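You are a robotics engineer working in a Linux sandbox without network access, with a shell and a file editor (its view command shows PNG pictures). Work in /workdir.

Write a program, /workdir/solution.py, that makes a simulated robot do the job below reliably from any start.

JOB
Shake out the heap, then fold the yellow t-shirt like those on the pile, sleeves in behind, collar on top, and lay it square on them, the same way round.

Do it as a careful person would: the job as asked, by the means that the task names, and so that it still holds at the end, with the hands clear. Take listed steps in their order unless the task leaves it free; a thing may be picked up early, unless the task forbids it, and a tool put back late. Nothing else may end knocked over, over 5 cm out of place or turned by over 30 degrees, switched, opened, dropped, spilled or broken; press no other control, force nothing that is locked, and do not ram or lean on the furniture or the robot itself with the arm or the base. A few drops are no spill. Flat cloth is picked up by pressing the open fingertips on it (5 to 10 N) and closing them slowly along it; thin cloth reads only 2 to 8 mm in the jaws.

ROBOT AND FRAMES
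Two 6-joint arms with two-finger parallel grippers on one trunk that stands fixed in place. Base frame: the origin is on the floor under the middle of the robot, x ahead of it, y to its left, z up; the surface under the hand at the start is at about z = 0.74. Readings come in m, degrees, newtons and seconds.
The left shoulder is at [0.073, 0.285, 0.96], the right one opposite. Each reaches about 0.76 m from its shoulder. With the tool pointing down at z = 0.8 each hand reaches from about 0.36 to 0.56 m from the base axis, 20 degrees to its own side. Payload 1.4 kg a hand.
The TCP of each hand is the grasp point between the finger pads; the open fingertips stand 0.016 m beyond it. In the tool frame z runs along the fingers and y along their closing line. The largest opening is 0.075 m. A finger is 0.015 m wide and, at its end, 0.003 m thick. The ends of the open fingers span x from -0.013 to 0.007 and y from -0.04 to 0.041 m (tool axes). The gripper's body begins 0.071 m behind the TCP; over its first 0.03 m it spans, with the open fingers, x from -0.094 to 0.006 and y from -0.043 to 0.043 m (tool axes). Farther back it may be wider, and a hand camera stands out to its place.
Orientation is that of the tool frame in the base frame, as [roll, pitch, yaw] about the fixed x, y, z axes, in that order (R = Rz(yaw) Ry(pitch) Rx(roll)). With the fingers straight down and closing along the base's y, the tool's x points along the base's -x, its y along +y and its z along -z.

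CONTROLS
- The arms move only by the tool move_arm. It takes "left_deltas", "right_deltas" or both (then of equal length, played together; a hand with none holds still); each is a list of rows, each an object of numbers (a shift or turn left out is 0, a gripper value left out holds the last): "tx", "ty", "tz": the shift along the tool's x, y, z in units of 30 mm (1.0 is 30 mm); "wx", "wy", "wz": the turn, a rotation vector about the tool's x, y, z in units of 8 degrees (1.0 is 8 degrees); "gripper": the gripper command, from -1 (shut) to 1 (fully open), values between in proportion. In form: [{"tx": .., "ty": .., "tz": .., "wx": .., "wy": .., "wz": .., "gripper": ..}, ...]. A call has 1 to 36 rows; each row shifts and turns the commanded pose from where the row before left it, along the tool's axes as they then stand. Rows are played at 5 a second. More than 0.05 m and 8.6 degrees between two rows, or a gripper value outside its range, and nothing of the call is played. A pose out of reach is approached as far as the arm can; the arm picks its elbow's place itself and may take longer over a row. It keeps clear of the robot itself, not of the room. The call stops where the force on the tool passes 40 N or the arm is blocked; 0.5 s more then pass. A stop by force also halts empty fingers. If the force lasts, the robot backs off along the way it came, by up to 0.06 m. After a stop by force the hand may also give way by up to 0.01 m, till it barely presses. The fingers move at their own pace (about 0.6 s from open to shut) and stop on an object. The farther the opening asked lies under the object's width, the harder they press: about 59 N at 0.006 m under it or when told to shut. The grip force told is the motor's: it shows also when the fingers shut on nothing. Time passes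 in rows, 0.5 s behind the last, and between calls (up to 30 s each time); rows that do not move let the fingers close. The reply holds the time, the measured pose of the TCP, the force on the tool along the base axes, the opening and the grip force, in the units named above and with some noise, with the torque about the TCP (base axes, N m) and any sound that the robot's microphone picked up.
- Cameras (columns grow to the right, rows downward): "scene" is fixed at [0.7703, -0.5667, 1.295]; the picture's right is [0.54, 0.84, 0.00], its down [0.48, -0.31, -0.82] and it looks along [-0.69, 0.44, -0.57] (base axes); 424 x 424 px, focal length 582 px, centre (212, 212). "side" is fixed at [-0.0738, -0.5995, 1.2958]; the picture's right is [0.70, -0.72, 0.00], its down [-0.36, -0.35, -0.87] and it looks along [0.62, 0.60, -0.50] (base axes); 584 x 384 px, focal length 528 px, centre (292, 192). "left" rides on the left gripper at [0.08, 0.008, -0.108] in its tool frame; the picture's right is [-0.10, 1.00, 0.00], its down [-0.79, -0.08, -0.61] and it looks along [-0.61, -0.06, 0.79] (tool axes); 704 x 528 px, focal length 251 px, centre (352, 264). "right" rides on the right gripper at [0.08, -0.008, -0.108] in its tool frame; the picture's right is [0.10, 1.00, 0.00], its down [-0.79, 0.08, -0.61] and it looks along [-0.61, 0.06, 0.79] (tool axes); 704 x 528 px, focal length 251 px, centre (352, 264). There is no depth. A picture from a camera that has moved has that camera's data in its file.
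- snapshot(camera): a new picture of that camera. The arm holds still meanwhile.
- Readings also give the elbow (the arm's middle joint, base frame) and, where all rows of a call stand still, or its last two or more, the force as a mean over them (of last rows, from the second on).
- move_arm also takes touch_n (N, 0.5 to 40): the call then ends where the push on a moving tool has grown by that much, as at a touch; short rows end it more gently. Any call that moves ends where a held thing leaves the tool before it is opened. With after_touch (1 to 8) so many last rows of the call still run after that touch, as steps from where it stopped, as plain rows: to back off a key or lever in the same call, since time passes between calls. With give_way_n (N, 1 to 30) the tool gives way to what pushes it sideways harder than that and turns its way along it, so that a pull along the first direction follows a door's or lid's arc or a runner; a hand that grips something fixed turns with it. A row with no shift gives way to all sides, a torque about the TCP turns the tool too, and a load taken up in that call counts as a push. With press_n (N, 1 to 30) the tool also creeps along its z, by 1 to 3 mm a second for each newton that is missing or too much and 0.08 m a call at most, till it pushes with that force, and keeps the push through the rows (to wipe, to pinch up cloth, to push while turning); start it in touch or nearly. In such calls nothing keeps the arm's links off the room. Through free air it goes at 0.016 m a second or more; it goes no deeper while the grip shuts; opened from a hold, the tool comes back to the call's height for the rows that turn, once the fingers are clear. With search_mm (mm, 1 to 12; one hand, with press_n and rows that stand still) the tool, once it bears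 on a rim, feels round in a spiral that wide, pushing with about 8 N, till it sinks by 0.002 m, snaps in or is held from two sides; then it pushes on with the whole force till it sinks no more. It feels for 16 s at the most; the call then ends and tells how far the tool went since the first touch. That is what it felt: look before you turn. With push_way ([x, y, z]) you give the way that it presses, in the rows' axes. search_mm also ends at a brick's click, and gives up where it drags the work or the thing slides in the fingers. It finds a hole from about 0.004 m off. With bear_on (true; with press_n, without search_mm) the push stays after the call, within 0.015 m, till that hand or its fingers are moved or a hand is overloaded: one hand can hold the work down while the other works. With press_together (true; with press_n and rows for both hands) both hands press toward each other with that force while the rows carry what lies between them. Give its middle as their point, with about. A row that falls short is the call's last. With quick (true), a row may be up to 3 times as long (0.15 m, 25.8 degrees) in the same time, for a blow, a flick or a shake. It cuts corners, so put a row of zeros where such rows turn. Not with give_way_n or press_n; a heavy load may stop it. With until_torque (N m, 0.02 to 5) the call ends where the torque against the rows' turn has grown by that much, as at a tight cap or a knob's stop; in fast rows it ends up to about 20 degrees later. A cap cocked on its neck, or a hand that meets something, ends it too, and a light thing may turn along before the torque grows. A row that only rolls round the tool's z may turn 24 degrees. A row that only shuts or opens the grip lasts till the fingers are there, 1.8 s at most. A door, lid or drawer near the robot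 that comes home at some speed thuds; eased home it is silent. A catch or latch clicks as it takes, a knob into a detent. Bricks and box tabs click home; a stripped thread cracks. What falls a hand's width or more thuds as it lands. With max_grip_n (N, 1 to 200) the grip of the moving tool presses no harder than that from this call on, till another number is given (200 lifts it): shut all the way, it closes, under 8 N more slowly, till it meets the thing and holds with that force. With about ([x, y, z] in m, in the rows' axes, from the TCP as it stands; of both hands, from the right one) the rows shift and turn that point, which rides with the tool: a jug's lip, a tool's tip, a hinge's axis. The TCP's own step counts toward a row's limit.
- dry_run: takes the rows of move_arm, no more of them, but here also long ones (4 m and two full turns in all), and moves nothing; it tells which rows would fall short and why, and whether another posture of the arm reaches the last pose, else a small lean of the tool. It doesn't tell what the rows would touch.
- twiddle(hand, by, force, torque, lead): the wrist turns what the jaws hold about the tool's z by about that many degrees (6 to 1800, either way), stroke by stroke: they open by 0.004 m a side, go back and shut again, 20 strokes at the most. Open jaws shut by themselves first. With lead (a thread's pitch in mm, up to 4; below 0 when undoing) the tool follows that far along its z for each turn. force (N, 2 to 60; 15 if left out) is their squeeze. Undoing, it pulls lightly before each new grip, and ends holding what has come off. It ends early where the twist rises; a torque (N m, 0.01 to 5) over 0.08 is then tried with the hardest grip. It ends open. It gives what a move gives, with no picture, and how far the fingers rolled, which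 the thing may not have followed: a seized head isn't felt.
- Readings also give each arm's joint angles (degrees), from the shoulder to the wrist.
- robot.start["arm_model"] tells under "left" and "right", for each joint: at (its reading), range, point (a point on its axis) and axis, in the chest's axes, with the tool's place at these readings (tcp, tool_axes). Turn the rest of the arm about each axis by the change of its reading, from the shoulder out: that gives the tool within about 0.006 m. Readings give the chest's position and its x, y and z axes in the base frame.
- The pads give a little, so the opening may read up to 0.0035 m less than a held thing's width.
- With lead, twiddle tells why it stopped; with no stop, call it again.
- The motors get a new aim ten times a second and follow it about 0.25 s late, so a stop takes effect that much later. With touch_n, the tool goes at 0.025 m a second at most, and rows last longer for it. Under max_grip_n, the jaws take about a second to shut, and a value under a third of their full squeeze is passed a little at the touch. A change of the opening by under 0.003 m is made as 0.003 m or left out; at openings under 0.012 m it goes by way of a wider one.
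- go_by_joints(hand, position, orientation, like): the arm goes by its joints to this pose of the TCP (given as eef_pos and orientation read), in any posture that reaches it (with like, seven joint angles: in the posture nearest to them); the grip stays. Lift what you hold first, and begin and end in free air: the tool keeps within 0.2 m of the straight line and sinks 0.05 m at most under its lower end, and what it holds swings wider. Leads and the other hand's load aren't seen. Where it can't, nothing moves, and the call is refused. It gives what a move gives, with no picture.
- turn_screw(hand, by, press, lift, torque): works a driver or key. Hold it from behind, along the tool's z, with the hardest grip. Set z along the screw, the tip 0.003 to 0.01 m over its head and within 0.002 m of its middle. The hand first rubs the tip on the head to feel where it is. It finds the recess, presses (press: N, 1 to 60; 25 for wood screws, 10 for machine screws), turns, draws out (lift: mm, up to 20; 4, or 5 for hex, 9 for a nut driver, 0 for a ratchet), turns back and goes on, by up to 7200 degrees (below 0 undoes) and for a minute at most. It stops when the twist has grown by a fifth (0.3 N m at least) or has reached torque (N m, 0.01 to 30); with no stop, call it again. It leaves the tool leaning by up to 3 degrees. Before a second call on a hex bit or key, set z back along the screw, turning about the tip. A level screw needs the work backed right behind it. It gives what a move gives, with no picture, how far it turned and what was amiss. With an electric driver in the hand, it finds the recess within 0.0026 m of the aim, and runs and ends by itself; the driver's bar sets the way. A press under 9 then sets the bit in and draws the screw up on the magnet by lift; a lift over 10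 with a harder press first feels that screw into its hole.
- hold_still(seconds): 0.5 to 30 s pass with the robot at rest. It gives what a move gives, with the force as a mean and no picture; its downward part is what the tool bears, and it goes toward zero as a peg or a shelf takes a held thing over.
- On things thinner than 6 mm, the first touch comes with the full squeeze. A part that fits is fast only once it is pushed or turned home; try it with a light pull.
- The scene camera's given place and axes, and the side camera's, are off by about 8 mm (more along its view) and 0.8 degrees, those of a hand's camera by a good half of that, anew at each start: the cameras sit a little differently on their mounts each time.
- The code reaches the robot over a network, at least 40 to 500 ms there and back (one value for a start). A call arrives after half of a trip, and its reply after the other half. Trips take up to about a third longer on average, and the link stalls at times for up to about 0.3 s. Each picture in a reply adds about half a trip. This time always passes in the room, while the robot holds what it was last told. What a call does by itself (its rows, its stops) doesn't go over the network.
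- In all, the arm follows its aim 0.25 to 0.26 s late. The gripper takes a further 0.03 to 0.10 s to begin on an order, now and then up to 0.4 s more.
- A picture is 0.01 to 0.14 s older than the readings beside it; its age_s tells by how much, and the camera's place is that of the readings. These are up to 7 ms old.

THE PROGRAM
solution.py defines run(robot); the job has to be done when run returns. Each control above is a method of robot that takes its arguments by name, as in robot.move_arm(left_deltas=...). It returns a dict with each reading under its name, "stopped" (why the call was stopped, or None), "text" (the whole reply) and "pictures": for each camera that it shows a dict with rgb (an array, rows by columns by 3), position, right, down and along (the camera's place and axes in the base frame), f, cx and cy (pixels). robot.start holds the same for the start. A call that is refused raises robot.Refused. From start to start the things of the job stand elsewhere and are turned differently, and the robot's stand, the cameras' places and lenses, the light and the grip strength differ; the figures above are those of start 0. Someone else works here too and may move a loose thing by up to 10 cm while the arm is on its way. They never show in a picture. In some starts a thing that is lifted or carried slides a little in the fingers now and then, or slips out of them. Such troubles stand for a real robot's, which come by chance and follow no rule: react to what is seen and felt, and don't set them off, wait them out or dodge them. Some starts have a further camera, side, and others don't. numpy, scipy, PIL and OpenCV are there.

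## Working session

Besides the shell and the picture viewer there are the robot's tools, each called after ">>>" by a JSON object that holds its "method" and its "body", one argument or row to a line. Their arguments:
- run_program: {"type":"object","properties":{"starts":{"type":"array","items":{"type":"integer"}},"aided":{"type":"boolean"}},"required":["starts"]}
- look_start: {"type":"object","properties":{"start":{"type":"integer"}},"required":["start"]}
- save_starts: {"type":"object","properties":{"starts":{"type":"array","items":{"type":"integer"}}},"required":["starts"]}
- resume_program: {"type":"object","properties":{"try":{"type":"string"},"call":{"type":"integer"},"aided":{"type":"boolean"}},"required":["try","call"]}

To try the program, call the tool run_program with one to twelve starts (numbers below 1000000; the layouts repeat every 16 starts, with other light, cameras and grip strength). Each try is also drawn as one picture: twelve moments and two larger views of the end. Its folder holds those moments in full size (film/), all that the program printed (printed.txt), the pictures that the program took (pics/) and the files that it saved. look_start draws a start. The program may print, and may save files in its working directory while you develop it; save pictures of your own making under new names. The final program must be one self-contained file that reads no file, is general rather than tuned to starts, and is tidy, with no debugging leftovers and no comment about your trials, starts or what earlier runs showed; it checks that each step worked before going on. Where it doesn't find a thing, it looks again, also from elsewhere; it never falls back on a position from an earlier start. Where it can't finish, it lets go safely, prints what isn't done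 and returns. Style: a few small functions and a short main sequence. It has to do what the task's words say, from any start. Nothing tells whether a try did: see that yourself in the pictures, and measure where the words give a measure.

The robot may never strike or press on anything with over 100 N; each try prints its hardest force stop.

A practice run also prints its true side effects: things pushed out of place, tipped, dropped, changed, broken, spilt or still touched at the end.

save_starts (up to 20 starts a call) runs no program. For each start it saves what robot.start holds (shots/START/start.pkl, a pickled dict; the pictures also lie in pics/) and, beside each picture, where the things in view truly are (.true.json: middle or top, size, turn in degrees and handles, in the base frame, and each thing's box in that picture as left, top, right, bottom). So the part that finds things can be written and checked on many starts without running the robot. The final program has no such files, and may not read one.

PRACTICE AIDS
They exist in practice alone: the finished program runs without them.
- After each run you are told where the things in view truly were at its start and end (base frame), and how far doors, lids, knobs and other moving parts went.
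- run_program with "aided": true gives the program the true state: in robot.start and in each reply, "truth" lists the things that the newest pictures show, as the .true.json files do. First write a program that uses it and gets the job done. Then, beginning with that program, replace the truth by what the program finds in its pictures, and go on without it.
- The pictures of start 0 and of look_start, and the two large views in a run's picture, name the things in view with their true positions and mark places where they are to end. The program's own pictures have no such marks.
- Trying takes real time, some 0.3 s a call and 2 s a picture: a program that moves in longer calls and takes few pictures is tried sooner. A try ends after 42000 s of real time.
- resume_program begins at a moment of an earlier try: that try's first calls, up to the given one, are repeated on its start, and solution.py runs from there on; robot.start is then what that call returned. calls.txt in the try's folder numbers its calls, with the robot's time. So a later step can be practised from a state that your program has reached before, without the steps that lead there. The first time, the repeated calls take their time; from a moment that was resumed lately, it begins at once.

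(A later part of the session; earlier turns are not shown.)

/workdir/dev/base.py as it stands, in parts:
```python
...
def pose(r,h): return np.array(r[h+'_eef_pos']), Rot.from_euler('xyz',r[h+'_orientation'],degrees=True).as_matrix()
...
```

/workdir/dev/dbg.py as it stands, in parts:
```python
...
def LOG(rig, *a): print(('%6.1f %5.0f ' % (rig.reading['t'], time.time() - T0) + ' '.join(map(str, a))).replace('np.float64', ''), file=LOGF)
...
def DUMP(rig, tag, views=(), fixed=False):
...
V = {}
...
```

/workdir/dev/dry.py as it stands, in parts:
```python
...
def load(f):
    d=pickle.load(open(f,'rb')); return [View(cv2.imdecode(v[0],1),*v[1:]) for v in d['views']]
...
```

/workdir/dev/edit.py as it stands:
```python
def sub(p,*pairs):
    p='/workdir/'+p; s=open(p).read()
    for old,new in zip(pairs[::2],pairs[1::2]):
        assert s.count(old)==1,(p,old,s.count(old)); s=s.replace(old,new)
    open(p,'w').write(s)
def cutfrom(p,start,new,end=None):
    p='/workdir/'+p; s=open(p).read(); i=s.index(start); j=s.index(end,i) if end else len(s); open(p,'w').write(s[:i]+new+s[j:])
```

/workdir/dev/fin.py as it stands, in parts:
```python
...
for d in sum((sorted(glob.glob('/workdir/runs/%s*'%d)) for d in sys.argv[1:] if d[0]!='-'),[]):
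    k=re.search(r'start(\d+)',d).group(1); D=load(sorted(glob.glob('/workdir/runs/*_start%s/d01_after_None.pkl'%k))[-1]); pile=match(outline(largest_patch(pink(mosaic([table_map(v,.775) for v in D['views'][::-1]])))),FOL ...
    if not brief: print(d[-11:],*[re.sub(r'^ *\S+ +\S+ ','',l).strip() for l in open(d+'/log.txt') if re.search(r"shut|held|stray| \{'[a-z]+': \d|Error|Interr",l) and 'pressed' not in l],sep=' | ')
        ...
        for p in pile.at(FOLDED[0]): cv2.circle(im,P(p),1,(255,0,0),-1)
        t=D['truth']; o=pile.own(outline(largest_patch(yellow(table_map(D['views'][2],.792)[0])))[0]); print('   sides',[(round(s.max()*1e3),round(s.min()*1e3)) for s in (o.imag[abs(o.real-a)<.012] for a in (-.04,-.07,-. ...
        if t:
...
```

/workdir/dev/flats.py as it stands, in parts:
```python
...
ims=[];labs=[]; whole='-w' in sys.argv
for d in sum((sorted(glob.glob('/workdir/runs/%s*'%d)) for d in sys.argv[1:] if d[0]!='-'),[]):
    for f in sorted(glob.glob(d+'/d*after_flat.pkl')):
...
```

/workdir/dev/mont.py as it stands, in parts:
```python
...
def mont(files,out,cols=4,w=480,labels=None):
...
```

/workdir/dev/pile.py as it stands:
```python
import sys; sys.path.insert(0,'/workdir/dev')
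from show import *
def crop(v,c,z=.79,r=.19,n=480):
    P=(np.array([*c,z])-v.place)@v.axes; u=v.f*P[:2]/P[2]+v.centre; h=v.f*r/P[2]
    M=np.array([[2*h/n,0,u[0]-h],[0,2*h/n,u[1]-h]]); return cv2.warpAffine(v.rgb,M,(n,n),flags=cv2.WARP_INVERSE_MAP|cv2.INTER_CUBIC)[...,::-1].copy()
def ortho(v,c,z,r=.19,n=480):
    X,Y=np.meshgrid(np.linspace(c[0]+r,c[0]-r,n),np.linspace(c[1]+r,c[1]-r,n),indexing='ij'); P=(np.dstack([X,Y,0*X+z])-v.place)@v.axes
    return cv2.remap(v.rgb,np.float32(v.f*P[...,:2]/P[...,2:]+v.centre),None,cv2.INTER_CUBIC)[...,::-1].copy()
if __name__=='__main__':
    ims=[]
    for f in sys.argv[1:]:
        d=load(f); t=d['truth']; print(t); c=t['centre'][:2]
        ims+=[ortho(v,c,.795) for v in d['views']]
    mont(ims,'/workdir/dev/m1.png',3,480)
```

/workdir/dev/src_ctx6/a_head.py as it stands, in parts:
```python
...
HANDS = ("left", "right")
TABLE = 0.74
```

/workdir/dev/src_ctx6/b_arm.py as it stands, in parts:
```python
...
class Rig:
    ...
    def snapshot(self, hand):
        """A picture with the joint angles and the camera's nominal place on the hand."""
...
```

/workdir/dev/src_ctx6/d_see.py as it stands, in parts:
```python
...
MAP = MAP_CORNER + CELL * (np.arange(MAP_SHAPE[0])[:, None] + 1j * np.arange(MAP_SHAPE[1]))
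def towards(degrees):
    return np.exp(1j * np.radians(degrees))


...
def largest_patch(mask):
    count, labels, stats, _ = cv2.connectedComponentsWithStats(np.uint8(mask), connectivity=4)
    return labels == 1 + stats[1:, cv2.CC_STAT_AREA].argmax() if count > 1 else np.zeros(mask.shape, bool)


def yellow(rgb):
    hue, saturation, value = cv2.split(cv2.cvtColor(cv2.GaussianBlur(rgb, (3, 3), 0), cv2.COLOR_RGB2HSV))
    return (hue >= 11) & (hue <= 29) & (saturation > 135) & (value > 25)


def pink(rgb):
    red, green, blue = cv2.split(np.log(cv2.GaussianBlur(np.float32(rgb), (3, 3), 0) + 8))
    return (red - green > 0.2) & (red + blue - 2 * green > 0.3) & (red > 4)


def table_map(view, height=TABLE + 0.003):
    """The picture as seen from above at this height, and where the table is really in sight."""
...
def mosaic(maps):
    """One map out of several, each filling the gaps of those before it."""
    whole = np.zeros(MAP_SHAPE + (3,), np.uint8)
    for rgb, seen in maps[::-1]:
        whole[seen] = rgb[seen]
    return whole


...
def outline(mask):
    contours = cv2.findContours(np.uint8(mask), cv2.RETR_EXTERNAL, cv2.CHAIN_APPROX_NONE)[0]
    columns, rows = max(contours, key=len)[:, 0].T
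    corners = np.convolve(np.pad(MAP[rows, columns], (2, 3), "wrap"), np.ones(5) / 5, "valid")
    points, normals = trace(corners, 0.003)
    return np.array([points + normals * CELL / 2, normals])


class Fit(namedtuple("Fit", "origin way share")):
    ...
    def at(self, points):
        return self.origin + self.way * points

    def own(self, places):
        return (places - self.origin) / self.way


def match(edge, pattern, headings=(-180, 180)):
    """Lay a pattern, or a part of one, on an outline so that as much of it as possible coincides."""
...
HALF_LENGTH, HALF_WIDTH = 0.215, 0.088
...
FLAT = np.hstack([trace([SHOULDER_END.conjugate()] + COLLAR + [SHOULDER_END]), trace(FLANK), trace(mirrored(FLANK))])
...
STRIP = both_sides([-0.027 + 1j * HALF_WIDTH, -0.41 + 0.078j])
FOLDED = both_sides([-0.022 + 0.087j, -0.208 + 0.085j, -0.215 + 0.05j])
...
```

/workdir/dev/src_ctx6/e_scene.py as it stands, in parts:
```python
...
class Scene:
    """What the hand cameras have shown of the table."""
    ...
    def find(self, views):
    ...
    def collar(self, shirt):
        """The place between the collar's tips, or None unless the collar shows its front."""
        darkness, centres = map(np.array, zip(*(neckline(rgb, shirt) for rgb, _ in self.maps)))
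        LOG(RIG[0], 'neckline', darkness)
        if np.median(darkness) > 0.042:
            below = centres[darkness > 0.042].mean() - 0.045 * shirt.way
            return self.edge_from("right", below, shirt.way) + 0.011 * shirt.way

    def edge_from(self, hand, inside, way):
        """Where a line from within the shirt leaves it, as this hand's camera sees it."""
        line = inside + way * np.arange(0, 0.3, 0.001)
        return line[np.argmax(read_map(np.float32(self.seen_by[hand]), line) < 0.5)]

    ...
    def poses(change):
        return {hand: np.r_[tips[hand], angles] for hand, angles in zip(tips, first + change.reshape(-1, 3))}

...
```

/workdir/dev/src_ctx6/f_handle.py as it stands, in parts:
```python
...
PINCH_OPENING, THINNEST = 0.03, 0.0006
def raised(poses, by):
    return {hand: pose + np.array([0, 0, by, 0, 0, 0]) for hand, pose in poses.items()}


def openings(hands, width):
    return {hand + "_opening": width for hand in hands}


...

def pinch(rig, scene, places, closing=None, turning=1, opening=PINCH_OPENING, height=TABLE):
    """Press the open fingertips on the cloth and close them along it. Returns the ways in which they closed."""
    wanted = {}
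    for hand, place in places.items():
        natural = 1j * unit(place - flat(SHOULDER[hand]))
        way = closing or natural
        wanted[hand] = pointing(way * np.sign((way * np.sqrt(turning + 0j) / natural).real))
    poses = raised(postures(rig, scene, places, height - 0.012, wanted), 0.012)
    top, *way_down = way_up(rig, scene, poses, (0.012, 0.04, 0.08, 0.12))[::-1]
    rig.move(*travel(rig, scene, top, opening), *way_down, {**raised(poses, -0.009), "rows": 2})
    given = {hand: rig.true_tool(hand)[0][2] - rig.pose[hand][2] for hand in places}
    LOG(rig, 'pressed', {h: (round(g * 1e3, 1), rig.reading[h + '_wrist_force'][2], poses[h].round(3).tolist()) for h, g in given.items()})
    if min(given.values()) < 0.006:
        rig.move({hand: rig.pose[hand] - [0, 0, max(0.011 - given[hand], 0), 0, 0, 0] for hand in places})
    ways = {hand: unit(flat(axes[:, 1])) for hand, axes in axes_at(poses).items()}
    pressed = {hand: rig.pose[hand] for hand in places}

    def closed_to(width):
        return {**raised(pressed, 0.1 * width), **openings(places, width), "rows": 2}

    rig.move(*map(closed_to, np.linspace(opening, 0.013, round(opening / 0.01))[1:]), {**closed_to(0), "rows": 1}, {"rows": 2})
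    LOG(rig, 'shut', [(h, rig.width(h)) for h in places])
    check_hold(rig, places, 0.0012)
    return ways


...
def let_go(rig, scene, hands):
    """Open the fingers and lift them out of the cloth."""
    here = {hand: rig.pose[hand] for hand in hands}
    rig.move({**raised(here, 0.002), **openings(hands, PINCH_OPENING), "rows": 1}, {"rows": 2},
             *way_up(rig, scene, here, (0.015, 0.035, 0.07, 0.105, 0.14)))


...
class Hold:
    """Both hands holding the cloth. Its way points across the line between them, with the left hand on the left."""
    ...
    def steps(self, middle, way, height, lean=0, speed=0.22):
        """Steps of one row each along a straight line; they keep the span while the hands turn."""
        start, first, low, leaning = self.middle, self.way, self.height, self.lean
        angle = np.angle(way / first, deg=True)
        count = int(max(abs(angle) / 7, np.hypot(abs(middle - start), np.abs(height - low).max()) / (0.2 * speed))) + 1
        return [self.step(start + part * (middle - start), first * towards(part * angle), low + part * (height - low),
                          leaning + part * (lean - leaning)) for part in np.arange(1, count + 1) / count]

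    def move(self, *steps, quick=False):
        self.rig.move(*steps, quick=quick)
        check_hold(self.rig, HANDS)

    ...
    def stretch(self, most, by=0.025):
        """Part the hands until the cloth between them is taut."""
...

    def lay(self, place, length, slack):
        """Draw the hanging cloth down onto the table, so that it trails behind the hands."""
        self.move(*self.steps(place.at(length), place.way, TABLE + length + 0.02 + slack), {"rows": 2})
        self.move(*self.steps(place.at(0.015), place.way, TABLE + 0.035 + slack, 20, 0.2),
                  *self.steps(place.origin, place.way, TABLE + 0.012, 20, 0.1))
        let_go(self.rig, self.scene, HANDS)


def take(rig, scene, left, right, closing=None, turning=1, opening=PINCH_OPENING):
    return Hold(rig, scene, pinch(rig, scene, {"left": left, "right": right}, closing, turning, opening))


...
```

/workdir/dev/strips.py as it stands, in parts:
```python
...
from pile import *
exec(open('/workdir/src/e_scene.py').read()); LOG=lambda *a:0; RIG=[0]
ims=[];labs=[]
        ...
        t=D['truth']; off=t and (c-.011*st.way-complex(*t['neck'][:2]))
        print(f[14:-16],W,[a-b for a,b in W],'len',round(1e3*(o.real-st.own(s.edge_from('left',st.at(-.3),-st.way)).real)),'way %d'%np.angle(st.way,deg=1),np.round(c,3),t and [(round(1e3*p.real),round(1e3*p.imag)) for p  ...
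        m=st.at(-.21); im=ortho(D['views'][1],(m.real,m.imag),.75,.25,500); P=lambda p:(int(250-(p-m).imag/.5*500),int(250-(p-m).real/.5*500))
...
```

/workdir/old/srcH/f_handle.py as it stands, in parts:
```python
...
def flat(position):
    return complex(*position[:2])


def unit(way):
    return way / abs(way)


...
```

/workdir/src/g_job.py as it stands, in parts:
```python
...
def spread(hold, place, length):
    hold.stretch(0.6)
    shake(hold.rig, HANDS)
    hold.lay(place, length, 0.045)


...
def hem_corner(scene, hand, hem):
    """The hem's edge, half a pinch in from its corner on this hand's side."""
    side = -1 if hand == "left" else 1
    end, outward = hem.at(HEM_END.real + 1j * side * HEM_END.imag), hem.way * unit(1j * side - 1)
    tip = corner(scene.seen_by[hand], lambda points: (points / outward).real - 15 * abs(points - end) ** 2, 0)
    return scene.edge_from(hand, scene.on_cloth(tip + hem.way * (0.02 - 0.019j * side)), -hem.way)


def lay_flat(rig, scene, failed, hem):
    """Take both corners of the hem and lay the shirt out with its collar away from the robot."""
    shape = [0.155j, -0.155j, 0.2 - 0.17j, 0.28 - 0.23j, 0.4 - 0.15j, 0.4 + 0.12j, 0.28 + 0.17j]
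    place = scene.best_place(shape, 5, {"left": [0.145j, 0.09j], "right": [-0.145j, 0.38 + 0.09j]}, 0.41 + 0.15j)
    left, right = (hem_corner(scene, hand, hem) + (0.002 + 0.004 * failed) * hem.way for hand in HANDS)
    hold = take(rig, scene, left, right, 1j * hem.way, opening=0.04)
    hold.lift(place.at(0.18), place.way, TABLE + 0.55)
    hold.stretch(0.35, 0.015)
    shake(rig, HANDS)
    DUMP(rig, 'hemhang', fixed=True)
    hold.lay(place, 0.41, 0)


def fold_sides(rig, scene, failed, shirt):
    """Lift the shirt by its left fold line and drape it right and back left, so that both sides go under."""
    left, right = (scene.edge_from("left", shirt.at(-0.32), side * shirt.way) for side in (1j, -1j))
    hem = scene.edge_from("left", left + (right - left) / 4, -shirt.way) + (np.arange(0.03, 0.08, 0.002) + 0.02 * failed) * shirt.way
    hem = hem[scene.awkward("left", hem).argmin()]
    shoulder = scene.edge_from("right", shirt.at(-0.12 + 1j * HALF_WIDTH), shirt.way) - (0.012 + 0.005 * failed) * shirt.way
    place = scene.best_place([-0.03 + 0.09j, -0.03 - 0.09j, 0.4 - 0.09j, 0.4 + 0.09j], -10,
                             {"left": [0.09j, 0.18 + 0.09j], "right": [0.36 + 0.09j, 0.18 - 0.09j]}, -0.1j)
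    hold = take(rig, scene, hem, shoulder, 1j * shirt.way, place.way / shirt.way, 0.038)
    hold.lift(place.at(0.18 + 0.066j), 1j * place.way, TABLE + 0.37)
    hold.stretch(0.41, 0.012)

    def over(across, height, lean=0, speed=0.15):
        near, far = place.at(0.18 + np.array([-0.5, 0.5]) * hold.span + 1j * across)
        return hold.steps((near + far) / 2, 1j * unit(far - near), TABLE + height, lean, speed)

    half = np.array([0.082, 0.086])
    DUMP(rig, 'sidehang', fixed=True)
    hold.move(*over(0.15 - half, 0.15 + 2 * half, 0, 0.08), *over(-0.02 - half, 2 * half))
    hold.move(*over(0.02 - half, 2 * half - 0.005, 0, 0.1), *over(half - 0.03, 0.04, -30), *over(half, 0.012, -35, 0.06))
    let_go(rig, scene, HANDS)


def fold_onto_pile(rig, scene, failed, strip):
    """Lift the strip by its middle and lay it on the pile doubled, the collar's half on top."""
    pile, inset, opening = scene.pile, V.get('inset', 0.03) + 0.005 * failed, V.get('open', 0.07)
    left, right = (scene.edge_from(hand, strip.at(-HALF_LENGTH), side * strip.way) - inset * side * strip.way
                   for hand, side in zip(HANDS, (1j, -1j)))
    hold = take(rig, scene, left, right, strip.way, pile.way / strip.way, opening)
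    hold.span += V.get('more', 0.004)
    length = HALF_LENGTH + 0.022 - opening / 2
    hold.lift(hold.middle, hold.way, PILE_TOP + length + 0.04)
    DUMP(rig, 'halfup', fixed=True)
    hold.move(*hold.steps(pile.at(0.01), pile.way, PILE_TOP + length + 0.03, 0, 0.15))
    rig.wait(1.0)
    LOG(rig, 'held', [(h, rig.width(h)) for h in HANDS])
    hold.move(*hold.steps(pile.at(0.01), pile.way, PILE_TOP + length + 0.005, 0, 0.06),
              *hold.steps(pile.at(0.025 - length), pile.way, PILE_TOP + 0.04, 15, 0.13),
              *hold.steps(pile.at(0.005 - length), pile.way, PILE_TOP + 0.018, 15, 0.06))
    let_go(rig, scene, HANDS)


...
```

View /workdir/dev/m1.png

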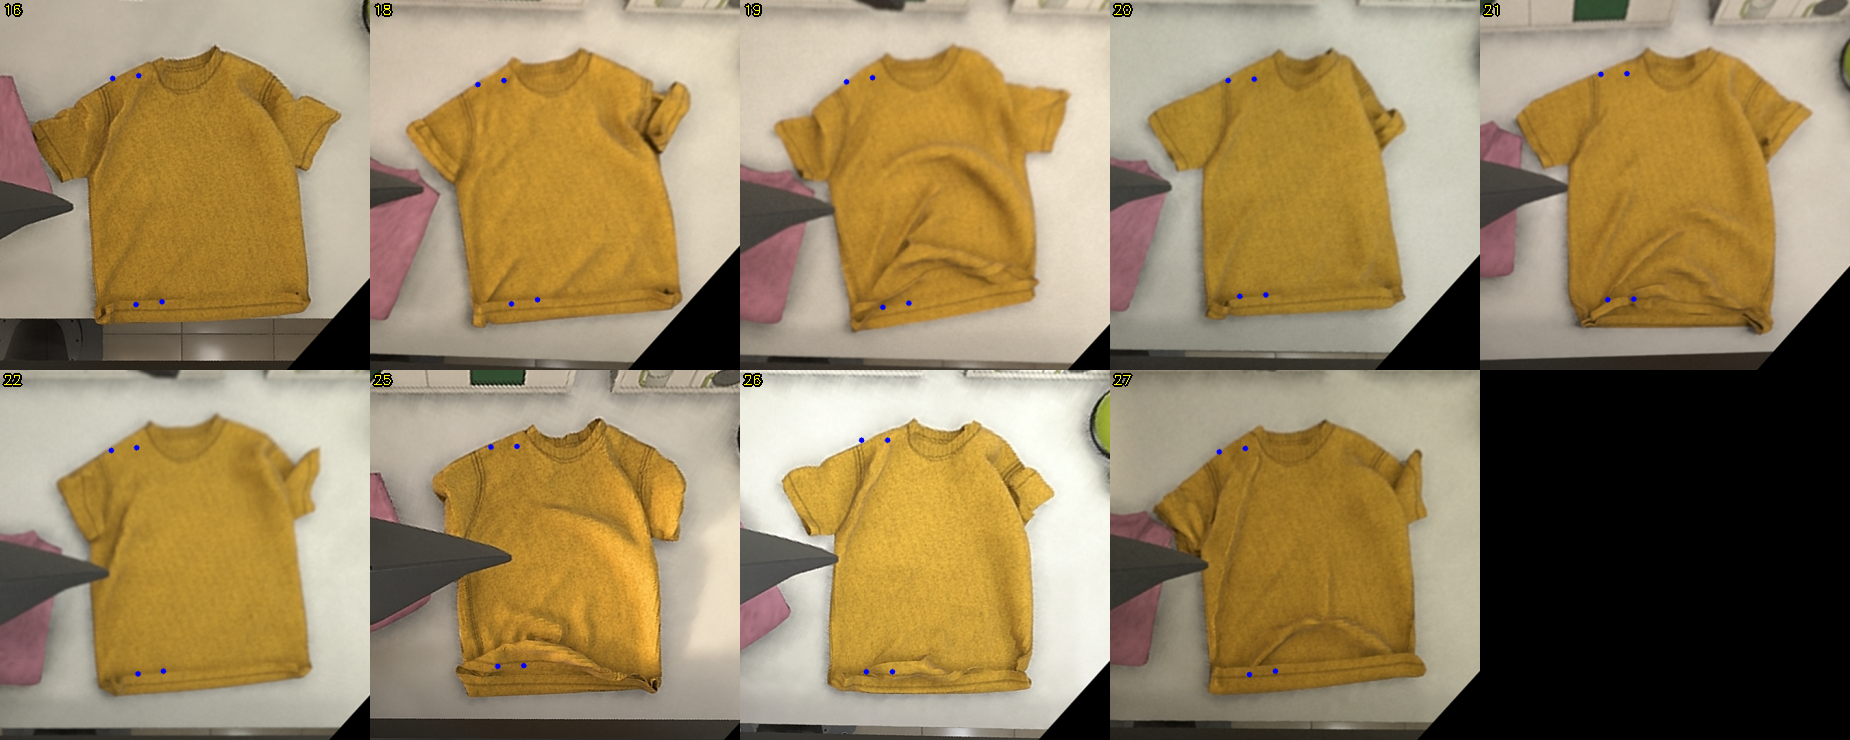

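```bash
cd /workdir && python3 - <<'E'
exec(open('dev/edit.py').read())
sub('src/f_handle.py',
"def pinch(rig, scene, places, closing=None, turning=1, opening=PINCH_OPENING, height=TABLE):",
"def pinch(rig, scene, places, closing=None, turning=1, opening=PINCH_OPENING, inward=0, height=TABLE):",
"""    def closed_to(width):
        return {**raised(pressed, 0.1 * width), **openings(places, width), "rows": 2}
""","""    def closed_to(width):
        return {**raised(nearer(pressed, inward * (1 - width / opening)), 0.1 * width), **openings(places, width), "rows": 2}
""",
"def openings(hands, width):","""def nearer(poses, by):
    \"\"\"The poses, each shifted toward the other one.\"\"\"
    middle = np.mean([flat(pose) for pose in poses.values()])
    shifts = {hand: by and by * unit(middle - flat(pose)) for hand, pose in poses.items()}
    return {hand: poses[hand] + [shift.real, shift.imag, 0, 0, 0, 0] for hand, shift in shifts.items()}


def openings(hands, width):""",
"def take(rig, scene, left, right, closing=None, turning=1, opening=PINCH_OPENING):\n    return Hold(rig, scene, pinch(rig, scene, {\"left\": left, \"right\": right}, closing, turning, opening))",
"def take(rig, scene, left, right, closing=None, turning=1, opening=PINCH_OPENING, inward=0):\n    return Hold(rig, scene, pinch(rig, scene, {\"left\": left, \"right\": right}, closing, turning, opening, inward))")
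cutfrom('src/f_handle.py','    def lay(self','''    def lay(self, place, above, *path):
        """Draw the hanging cloth down onto the table so that it trails behind the hands, by way of (ahead, height) points."""
        self.move(*self.steps(place.at(above[0]), place.way, TABLE + above[1]), {"rows": 2})
        self.move(*(step for ahead, height in path for step in self.steps(place.at(ahead), place.way, TABLE + height, 20 - 45 * height, 0.2)),
                  *self.steps(place.origin, place.way, TABLE + 0.012, V.get('lean', 20), 0.1))
        let_go(self.rig, self.scene, HANDS)


''','def take(')
sub('src/g_job.py',"    hold.lay(place, length, 0.045)","    hold.lay(place, (length, length + 0.065), (0.015, 0.08))",
"hem.way * (0.02 - 0.019j * side)","hem.way * (0.02 - 1j * V.get('cu', 0.016) * side)",
"1j * hem.way, opening=0.04)","1j * hem.way, opening=V.get('co', 0.045), inward=V.get('cm', 0.015))",
"    hold.stretch(0.35, 0.015)\n","    hold.twist = {\"left\": hold.twist[\"left\"] * towards(V.get('toe', 0)), \"right\": hold.twist[\"right\"] / towards(V.get('toe', 0))}\n    hold.stretch(0.35, 0.015)\n",
"    hold.lay(place, 0.41, 0)","    hold.lay(place, *V.get('path', [(0.435, 0.44), (0.405, 0.37), (0.045, 0.025)]))",
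"(np.arange(0.03, 0.08, 0.002) + 0.02 * failed)","(np.arange(V.get('hi', 0.02), 0.08, 0.002) + 0.02 * failed)",
"shirt.at(-0.12 + 1j * HALF_WIDTH)","shirt.at(-0.12 + 1j * V.get('su', 0.08))",
"place.way / shirt.way, 0.038)","place.way / shirt.way, V.get('ao', 0.045))",
"    hold.stretch(0.41, 0.012)\n","    hold.stretch(hold.span + V.get('as', 0.035), 0.012)\n",
"half = np.array([0.082, 0.086])","half = np.array(V.get('half', [0.072, 0.07]))",
"V.get('inset', 0.03)","V.get('inset', 0.02)","V.get('open', 0.07)","V.get('open', 0.073)")
E
cat > dev/variant.txt <<'E'
{30: dict(steps=3)}
E
./mk.sh exp8; dev/dry.sh; grep "after_shake" runs/025_start22/log.txt | cut -c1-50
```

```text
1 flat sim 33 cpu 1.9 place (0.23-0.14j) -10 cost 0.059 (0.009, 'room1-3', 'call', 3, [0.55, -0.05, 0.73, 24.96, 14.96, 32.44], [0.57, -0.3, 0.72, 29.33, 2.59, 4.74])  
1 sides1 sim 25 cpu 1.6 place (0.26-0.06j) -25 cost 0.030 (0.009, 'room1-3', 'call', 9, [0.25, -0.04, 0.81, 9.1, -12.64, 37.57], [0.61, -0.21, 0.81, 22.39, -20.76, -27.57])  
2 flat sim 33 cpu 1.9 place (0.22-0.26j) 0 cost 0.007 (0.01, 'room0-5', 'call', 3, [0.55, -0.08, 0.73, 27.14, 19.18, 37.64], [0.67, -0.29, 0.73, 29.49, 11.5, 20.09])  
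4 flat sim 33 cpu 2.0 place (0.23-0.25j) 0 cost 0.007 (0.017, 'room1-2', 'call', 3, [0.55, -0.07, 0.73, 25.18, 21.35, 43.08], [0.67, -0.28, 0.73, 29.7, 10.51, 17.93])  
4 sides1 sim 25 cpu 1.7 place (0.24-0.2j) -10 cost 0.001 (0.007, 'room1-2', 'call', 9, [0.23, -0.15, 0.77, 19.77, -16.11, 71.67], [0.63, -0.22, 0.77, 24.5, -3.96, -16.22])  
5 sides1 sim 26 cpu 1.7 place (0.26-0.14j) -25 cost 0.034 (0.007, 'room1-3', 'call', 9, [0.26, -0.12, 0.81, 8.6, -8.96, 54.34], [0.61, -0.29, 0.81, 25.86, -10.45, -15.93])  
14 flat sim 33 cpu 2.0 place (0.24-0.29j) 5 cost 0.006 (0.01, 'room0-5', 'call', 3, [0.53, -0.08, 0.73, 24.93, 22.5, 46.58], [0.68, -0.28, 0.73, 30.92, 15.28, 24.52])  
 105.9  1050 d04_after_shake call 63 open 0.59 own
 346.6  3313 d14_after_shake call 168 open 0.5 own
```

>>> {"method": "resume_program", "body": {
  "try": "025_start22",
  "call": 62,
  "aided": true
}}

```text
start 22: the program ran to its end; ended at 195 s after 38 calls; force stops 0; side effects: none; picture: runs/030_start22/film.png
truly, at the start (base frame, m): yellow t-shirt middle [0.366, -0.305, 0.772], its own corners (two of the hem, then the upper outer ends) [[0.37, -0.384, 0.741], [0.362, -0.312, 0.741], [0.464, -0.255, 0.741], [0.289, -0.36, 0.741]], the middle of its top edge [0.388, -0.221, 0.745], 21% lying open; folded pink t-shirt middle [0.34, 0.098, 0.771], turned -97.0 degrees; folded blue t-shirt middle [0.35, 0.094, 0.75], turned -100.0 degrees
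truly, at the end (base frame, m): yellow t-shirt middle [0.433, -0.225, 0.75], its own corners (two of the hem, then the upper outer ends) [[0.317, -0.122, 0.742], [0.24, -0.261, 0.745], [0.513, -0.21, 0.744], [0.538, -0.29, 0.748]], the middle of its top edge [0.618, -0.261, 0.742], 41% lying open; folded pink t-shirt middle [0.34, 0.098, 0.771], turned -97.0 degrees; folded blue t-shirt middle [0.35, 0.094, 0.75], turned -100.0 degrees
```

```bash
cd /workdir; cat > dev/tri.sh <<'E'
#!/bin/sh
# tri.sh RUN... : flat / strip / final in one picture (dev/m1.png) with measures
cd /workdir; python3 dev/tri.py $@
E
cat > dev/tri.py <<'E'
"""tri.py RUN...: flat / strip / final pictures with measures -> dev/m1.png"""
import sys; sys.path.insert(0,'/workdir/dev')
from pile import *
import re,os
exec(open('/workdir/src/e_scene.py').read()); LOG=lambda *a:0; RIG=[0]; V={}
ims=[];labs=[]; mm=lambda p:(round(1e3*p.real),round(1e3*p.imag)); COL=[(255,0,0),(255,200,0),(0,0,255),(255,0,255)]
opt=dict(a[1:].split('=') for a in sys.argv[1:] if a[0]=='-'); kinds=opt.get('k','flat|sides|pile')
for d in sum((sorted(glob.glob('/workdir/runs/%s*'%d)) for d in sys.argv[1:] if d[0]!='-'),[]):
    k=re.search(r'start(\d+)',d).group(1); D=load(sorted(glob.glob('/workdir/runs/*_start%s/d01_after_None.pkl'%k))[-1]); pile=match(outline(largest_patch(pink(mosaic([table_map(v,.775) for v in D['views'][::-1]])))),FOLDED); shut=''
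    for l in open(d+'/log.txt'):
        if 'shut' in l: shut='/'.join('%.1f'%(1e3*float(x)) for x in re.findall(r', (\d\.\d+)\)',l))
        if re.search('Error|INTERR|Interrupted:',l) and 'q' not in opt: print(d[14:],l[:110].strip())
        m=re.search(r'(d\d+_after_(%s)) '%kinds,l)
        if not m: continue
        D=load(d+'/'+m.group(1)+'.pkl'); t=D['truth']; s=Scene(); s.find(D['views']); lab=d[14:17]+' '+k+' '+m.group(1)[:3]; marks=[]; kind=m.group(2)
        if kind=='pile':
            c,z,r,v=pile.at(-.107),.795,.16,D['views'][2]; marks=[(p,(255,0,0),1) for p in pile.at(FOLDED[0])]; o=pile.own(outline(largest_patch(yellow(table_map(v,.792)[0])))[0])
            txt=[[(round(s.max()*1e3),round(s.min()*1e3)) for s in (o.imag[abs(o.real-a)<.012] for a in (-.06,-.12,-.18)) if len(s)],'ends',round(o.real.min()*1e3),round(o.real.max()*1e3),'W %d'%(1e3*np.ptp(o.imag)),'fill %.2f'%(cv2.contourArea(np.float32(np.c_[o.real,o.imag]))/np.ptp(o.real)/np.ptp(o.imag))]
            if t: marks+=[(complex(*p[:2]),k2,4) for p,k2 in zip(t['own_corners'],COL)]+[(complex(*p[:2]),(0,120,0),4) for p in t['corners']]; txt+=['hem z',[p[2] for p in t['own_corners'][:2]],'top',t['top_z']]
        else:
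            c,z,r,v=MAP[s.shirt].mean(),.747,.26,D['views'][1]; st=match(outline(s.shirt),STRIP if kind=='sides' else FLAT,(-54,55)); n=s.collar(st); o=st.own(n or st.origin)
            txt=['len',round(1e3*(o.real-st.own(s.edge_from('left',st.at(-.3),-st.way)).real)),'way %d'%np.angle(st.way,deg=1),n and mm(n)]
            if kind=='sides': txt+=[[(round(1e3*(st.own(s.edge_from('left',st.at(a),1j*st.way)).imag-o.imag)),round(1e3*(st.own(s.edge_from('right',st.at(a),-1j*st.way)).imag-o.imag))) for a in (-.07,-.215,-.35)]]
            if t and n: off=n-.011*st.way-complex(*t['neck'][:2]); marks=[(complex(*p[:2])+off,k2,4) for p,k2 in zip(t['own_corners'],COL)]
        im=ortho(v,(c.real,c.imag),z,r)
        for p,col,w in marks: cv2.circle(im,(int(240-(p-c).imag/r*240),int(240-(p-c).real/r*240)),w,col,-1)
        ims.append(im); labs.append(lab); print(lab,kind,shut,*[str(x).replace(' ','') for x in txt])
mont(ims,'/workdir/dev/m1.png',min(len(ims),int(opt.get('c',6))),int(opt.get('w',320)),labs)
E
rm dev/tri.sh; python3 dev/tri.py 030
```

```text
030 22 d02 flat 4.3/4.1 len 396 way5 (602,-181)
030 22 d04 sides 3.8/4.1 len 390 way-16 (616,-263) [(66,-66),(55,-89),(47,-98)]
```

View /workdir/dev/m1.png

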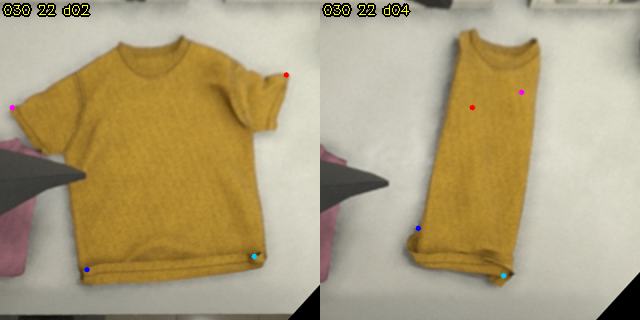

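```bash
cd /workdir && cat >> dev/dbg.py <<'E'
def PEEK(rig, tag):
    if not V.get('peek'): return
    DUMPN[0] += 1
    for c in ('left', 'right', 'scene', 'side'):
        try: cv2.imwrite('p%02d_%s_%s.jpg' % (DUMPN[0], tag, c), rig.robot.snapshot(camera=c)['pictures'][c]['rgb'][..., ::-1])
        except Exception: pass
    LOG(rig, 'peek', tag, {h: rig.pose[h].round(3).tolist() for h in HANDS})
E
python3 - <<'E'
exec(open('dev/edit.py').read())
sub('src/f_handle.py',"V.get('lean', 20), 0.1))\n","V.get('lean', 20), 0.1))\n        PEEK(self.rig, 'low')\n")
sub('src/g_job.py',"    DUMP(rig, 'hemhang', fixed=True)\n","    PEEK(rig, 'hemhang')\n","    DUMP(rig, 'sidehang', fixed=True)\n","    PEEK(rig, 'sidehang')\n","    DUMP(rig, 'halfup', fixed=True)\n","    PEEK(rig, 'halfup')\n")
E
cat > dev/peek.py <<'E'
"""peek.py RUN.. : close-ups -> dev/m2.png"""
import sys; sys.path.insert(0,'/workdir/dev')
from show import *
ims=[];labs=[]; opt=dict(a[1:].split('=') for a in sys.argv[1:] if a[0]=='-')
for f in sum((sorted(glob.glob('/workdir/runs/%s*/p*%s*.jpg'%(d,opt.get('k','')))) for d in sys.argv[1:] if d[0]!='-'),[]):
    im=cv2.imread(f); n=500
    if f.endswith(('left.jpg','right.jpg')): c,h=(352,250),int(opt.get('h',150))
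    else: m=largest_patch(yellow(im[...,::-1].copy())); y,x=np.nonzero(m if m.sum()>50 else ~m); c=((x.min()+x.max())/2,(y.min()+y.max())/2); h=max(np.ptp(x),np.ptp(y))*.5+15
    ims.append(cv2.warpAffine(im,np.array([[2*h/n,0,c[0]-h],[0,2*h/n,c[1]-h]]),(n,n),flags=cv2.WARP_INVERSE_MAP|cv2.INTER_CUBIC)); labs.append(f[14:17]+' '+f.split('/')[-1][4:-4])
mont(ims,'/workdir/dev/m2.png',int(opt.get('c',4)),int(opt.get('w',340)),labs)
E
cat > dev/variant.txt <<'E'
{31: dict(steps=1, peek=1), 32: dict(steps=1, peek=1, toe=45)}
E
./mk.sh exp8; grep -E "pressed|stretch|stray" runs/030*/log.txt | cut -c1-200
```

```text
 113.0   542 pressed {'left': ((9.6), 3.3, [0.419, -0.07, 0.74, 2.235, 3.902, 60.528]), 'right': ((2.1), 1.4, [0.492, -0.317, 0.74, -0.0, -0.0, 17.43])}
 122.7   615 stretch 0.243 0.238 -0.4
 123.5   621 stretch 0.258 0.249 0.2
 124.5   628 stretch 0.273 0.261 2.0
 125.2   633 stretch 0.288 0.269 1.6
 126.0   639 stretch 0.303 0.276 3.3
 160.8   756 pressed {'left': ((13.5), 4.4, [0.225, -0.138, 0.74, 1.123, -20.795, 94.396]), 'right': ((3.1), 1.7, [0.564, -0.104, 0.74, 12.347, -3.411, -15.257])}
 169.7   825 stretch 0.353 0.349 -0.3
 170.5   830 stretch 0.365 0.357 -1.0
 171.3   835 stretch 0.377 0.363 2.5
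 195.0   922 strip stray 0.053 (-0.021+0.025j)
 195.0   922 strip stray 0.053 (-0.021+0.025j)
```

>>> {"method": "resume_program", "body": {
  "try": "025_start22",
  "call": 62,
  "aided": true
}}

```text
start 22: the program ran to its end; ended at 153 s after 27 calls; force stops 0; side effects: none; picture: runs/031_start22/film.png
truly, at the start (base frame, m): yellow t-shirt middle [0.366, -0.305, 0.772], its own corners (two of the hem, then the upper outer ends) [[0.37, -0.384, 0.741], [0.362, -0.312, 0.741], [0.464, -0.255, 0.741], [0.289, -0.36, 0.741]], the middle of its top edge [0.388, -0.221, 0.745], 21% lying open; folded pink t-shirt middle [0.34, 0.098, 0.771], turned -97.0 degrees; folded blue t-shirt middle [0.35, 0.094, 0.75], turned -100.0 degrees
truly, at the end (base frame, m): yellow t-shirt middle [0.414, -0.195, 0.746], its own corners (two of the hem, then the upper outer ends) [[0.242, -0.077, 0.75], [0.256, -0.348, 0.758], [0.572, -0.36, 0.744], [0.527, -0.028, 0.762]], the middle of its top edge [0.602, -0.179, 0.742], 82% lying open; folded pink t-shirt middle [0.34, 0.098, 0.771], turned -97.0 degrees; folded blue t-shirt middle [0.35, 0.094, 0.75], turned -100.0 degrees
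```

>>> {"method": "resume_program", "body": {
  "try": "025_start22",
  "call": 62,
  "aided": true
}}

```text
start 22: the program ran to its end; ended at 154 s after 27 calls; force stops 0; side effects: none; picture: runs/032_start22/film.png
truly, at the start (base frame, m): yellow t-shirt middle [0.366, -0.305, 0.772], its own corners (two of the hem, then the upper outer ends) [[0.37, -0.384, 0.741], [0.362, -0.312, 0.741], [0.464, -0.255, 0.741], [0.289, -0.36, 0.741]], the middle of its top edge [0.388, -0.221, 0.745], 21% lying open; folded pink t-shirt middle [0.34, 0.098, 0.771], turned -97.0 degrees; folded blue t-shirt middle [0.35, 0.094, 0.75], turned -100.0 degrees
truly, at the end (base frame, m): yellow t-shirt middle [0.41, -0.192, 0.747], its own corners (two of the hem, then the upper outer ends) [[0.233, -0.069, 0.754], [0.239, -0.347, 0.761], [0.535, -0.349, 0.746], [0.508, -0.002, 0.741]], the middle of its top edge [0.598, -0.174, 0.742], 75% lying open; folded pink t-shirt middle [0.34, 0.098, 0.771], turned -97.0 degrees; folded blue t-shirt middle [0.35, 0.094, 0.75], turned -100.0 degrees
```

```bash
cd /workdir; python3 dev/tri.py 031 032; python3 dev/peek.py 031 032; grep -h peek runs/03[12]*/log.txt
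```

```text
031 22 d03 flat 3.8/3.8 len 393 way7 (599,-175)
032 22 d03 flat 3.8/4.1 len 391 way7 (597,-174)
 105.9     4 {'steps': 1, 'peek': 1}
 129.6   122 peek hemhang {'left': [0.407, -0.058, 1.29, 68.471, -8.574, 61.163], 'right': [0.431, -0.331, 1.29, 62.144, -2.641, 11.722]}
 137.8   178 peek low {'left': [0.228, -0.073, 0.752, -5.295, -6.554, 61.432], 'right': [0.252, -0.347, 0.752, -6.233, -1.2, 16.196]}
 105.9     4 {'steps': 1, 'peek': 1, 'toe': 45}
 128.3   110 peek hemhang {'left': [0.407, -0.058, 1.29, 65.887, -1.962, 78.517], 'right': [0.431, -0.331, 1.29, 62.313, -3.414, -7.538]}
 137.2   163 peek low {'left': [0.228, -0.073, 0.752, -0.222, -10.913, 109.35], 'right': [0.252, -0.347, 0.752, -4.659, 5.503, -21.55]}
```

View /workdir/dev/m2.png

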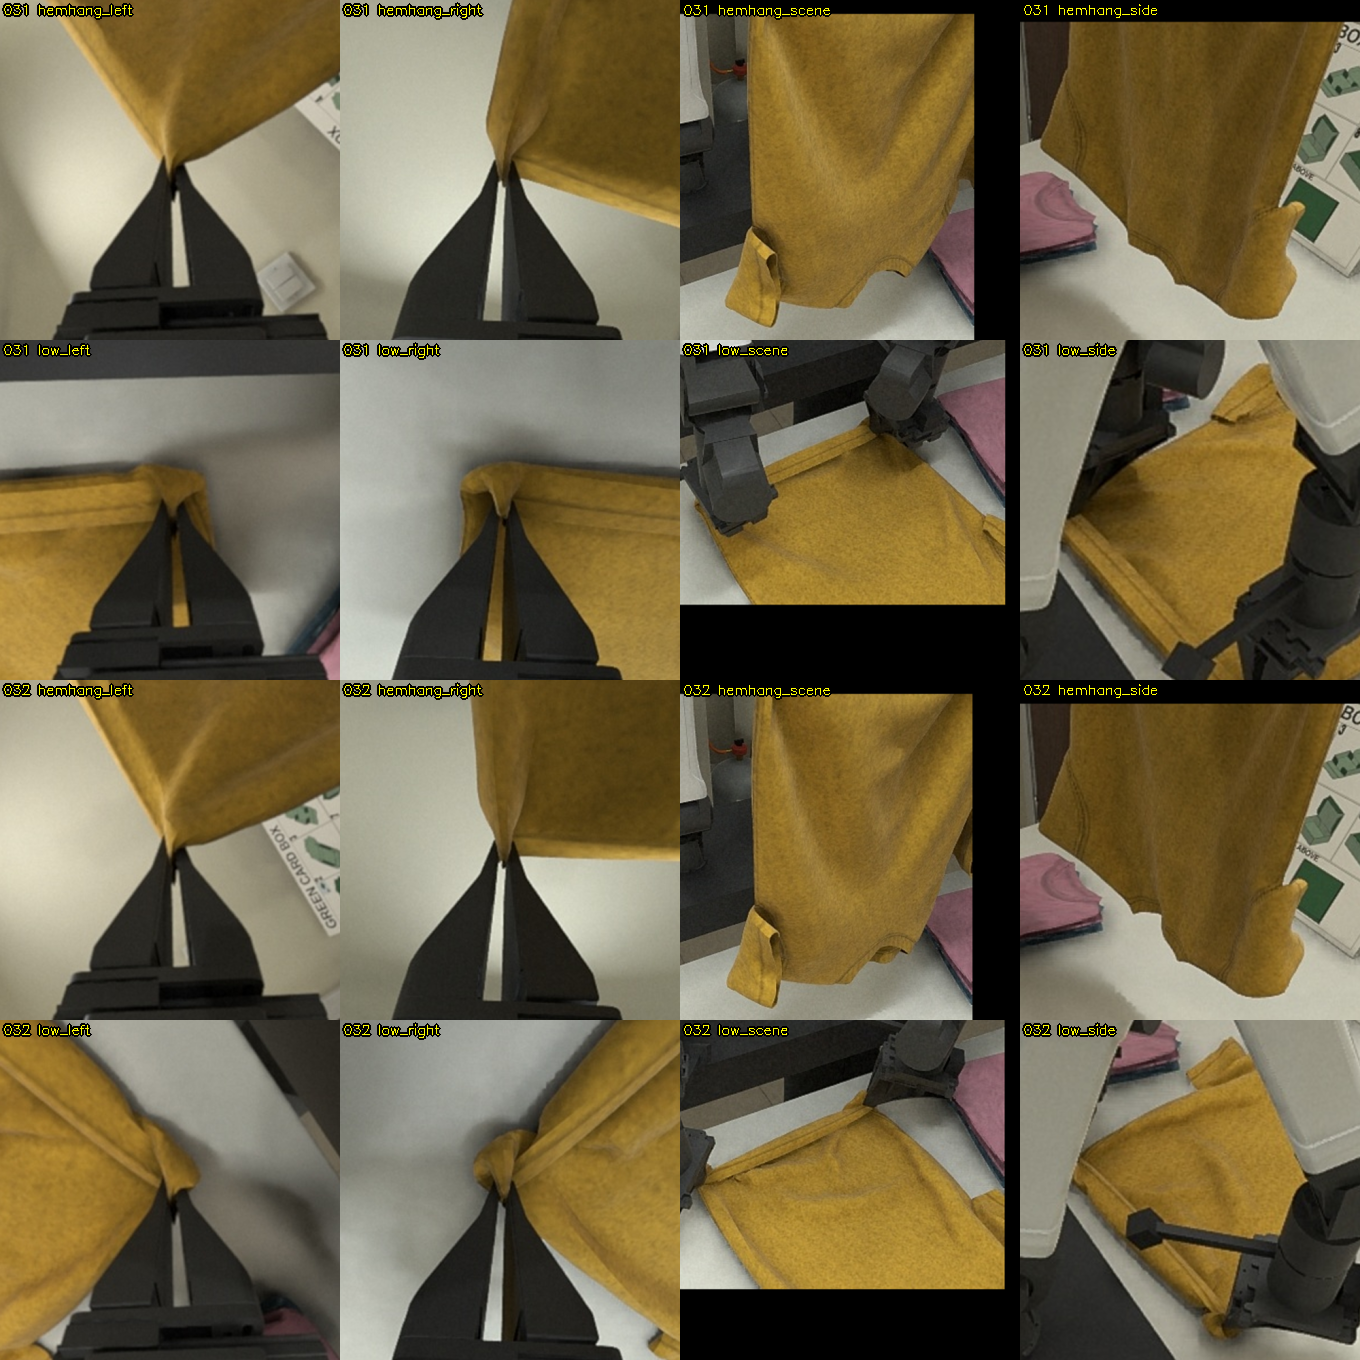

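View /workdir/dev/m1.png

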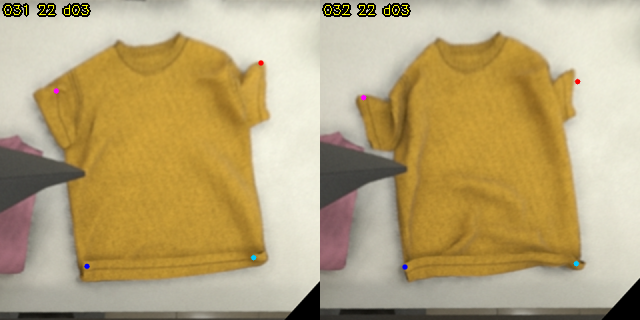

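```bash
cd /workdir && python3 - <<'E'
exec(open('dev/edit.py').read())
sub('src/f_handle.py',"20 - 45 * height, 0.2)),\n                  *self.steps(place.origin, place.way, TABLE + 0.012, V.get('lean', 20), 0.1))","20 - 45 * height, speed)))","for ahead, height in path","for ahead, height, speed in path")
sub('src/g_job.py',"(0.015, 0.08))","(0.015, 0.08, 0.2), (0, 0.012, 0.1))",
"[(0.435, 0.44), (0.405, 0.37), (0.045, 0.025)]","[(0.42, 0.44), (0.39, 0.37, 0.2), (0.02 + V.get('h', 0.06), V.get('h', 0.06), 0.2), (0, V.get('h', 0.06), 0.1)]",
"    hold.twist = {\"left\": hold.twist[\"left\"] * towards(V.get('toe', 0)), \"right\": hold.twist[\"right\"] / towards(V.get('toe', 0))}\n","")
E
cat > dev/variant.txt <<'E'
{33: dict(steps=1, peek=1, h=.05), 34: dict(steps=1, peek=1, h=.09)}
E
./mk.sh exp8
```

```text
(no output)
```

>>> {"method": "resume_program", "body": {
  "try": "025_start22",
  "call": 62,
  "aided": true
}}

```text
start 22: the program ran to its end; ended at 153 s after 28 calls; force stops 0; side effects: none; picture: runs/033_start22/film.png
truly, at the start (base frame, m): yellow t-shirt middle [0.366, -0.305, 0.772], its own corners (two of the hem, then the upper outer ends) [[0.37, -0.384, 0.741], [0.362, -0.312, 0.741], [0.464, -0.255, 0.741], [0.289, -0.36, 0.741]], the middle of its top edge [0.388, -0.221, 0.745], 21% lying open; folded pink t-shirt middle [0.34, 0.098, 0.771], turned -97.0 degrees; folded blue t-shirt middle [0.35, 0.094, 0.75], turned -100.0 degrees
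truly, at the end (base frame, m): yellow t-shirt middle [0.404, -0.2, 0.746], its own corners (two of the hem, then the upper outer ends) [[0.234, -0.077, 0.762], [0.253, -0.361, 0.765], [0.548, -0.378, 0.747], [0.52, -0.046, 0.759]], the middle of its top edge [0.589, -0.183, 0.742], 82% lying open; folded pink t-shirt middle [0.34, 0.098, 0.771], turned -97.0 degrees; folded blue t-shirt middle [0.35, 0.094, 0.75], turned -100.0 degrees
```

>>> {"method": "resume_program", "body": {
  "try": "025_start22",
  "call": 62,
  "aided": true
}}

```text
start 22: the program ran to its end; ended at 154 s after 27 calls; force stops 0; side effects: none; picture: runs/034_start22/film.png
truly, at the start (base frame, m): yellow t-shirt middle [0.366, -0.305, 0.772], its own corners (two of the hem, then the upper outer ends) [[0.37, -0.384, 0.741], [0.362, -0.312, 0.741], [0.464, -0.255, 0.741], [0.289, -0.36, 0.741]], the middle of its top edge [0.388, -0.221, 0.745], 21% lying open; folded pink t-shirt middle [0.34, 0.098, 0.771], turned -97.0 degrees; folded blue t-shirt middle [0.35, 0.094, 0.75], turned -100.0 degrees
truly, at the end (base frame, m): yellow t-shirt middle [0.387, -0.2, 0.745], its own corners (two of the hem, then the upper outer ends) [[0.226, -0.059, 0.758], [0.245, -0.36, 0.752], [0.535, -0.38, 0.747], [0.476, 0.041, 0.747]], the middle of its top edge [0.575, -0.191, 0.742], 84% lying open; folded pink t-shirt middle [0.34, 0.098, 0.771], turned -97.0 degrees; folded blue t-shirt middle [0.35, 0.094, 0.75], turned -100.0 degrees
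```

```bash
cd /workdir; python3 dev/tri.py 033 034 -w=400;  grep -h "peek low" runs/03[34]*/log.txt
```

```text
033 22 d03 flat 3.8/4.1 len 392 way5 (588,-179)
034 22 d03 flat 3.8/3.5 len 393 way4 (576,-188)
 137.4   172 peek low {'left': [0.228, -0.071, 0.79, 1.66, 5.682, 67.197], 'right': [0.252, -0.349, 0.79, 7.59, 6.941, 23.799]}
 138.4   203 peek low {'left': [0.228, -0.074, 0.83, 4.668, 13.586, 71.519], 'right': [0.252, -0.346, 0.83, 7.665, 9.54, 26.75]}
```

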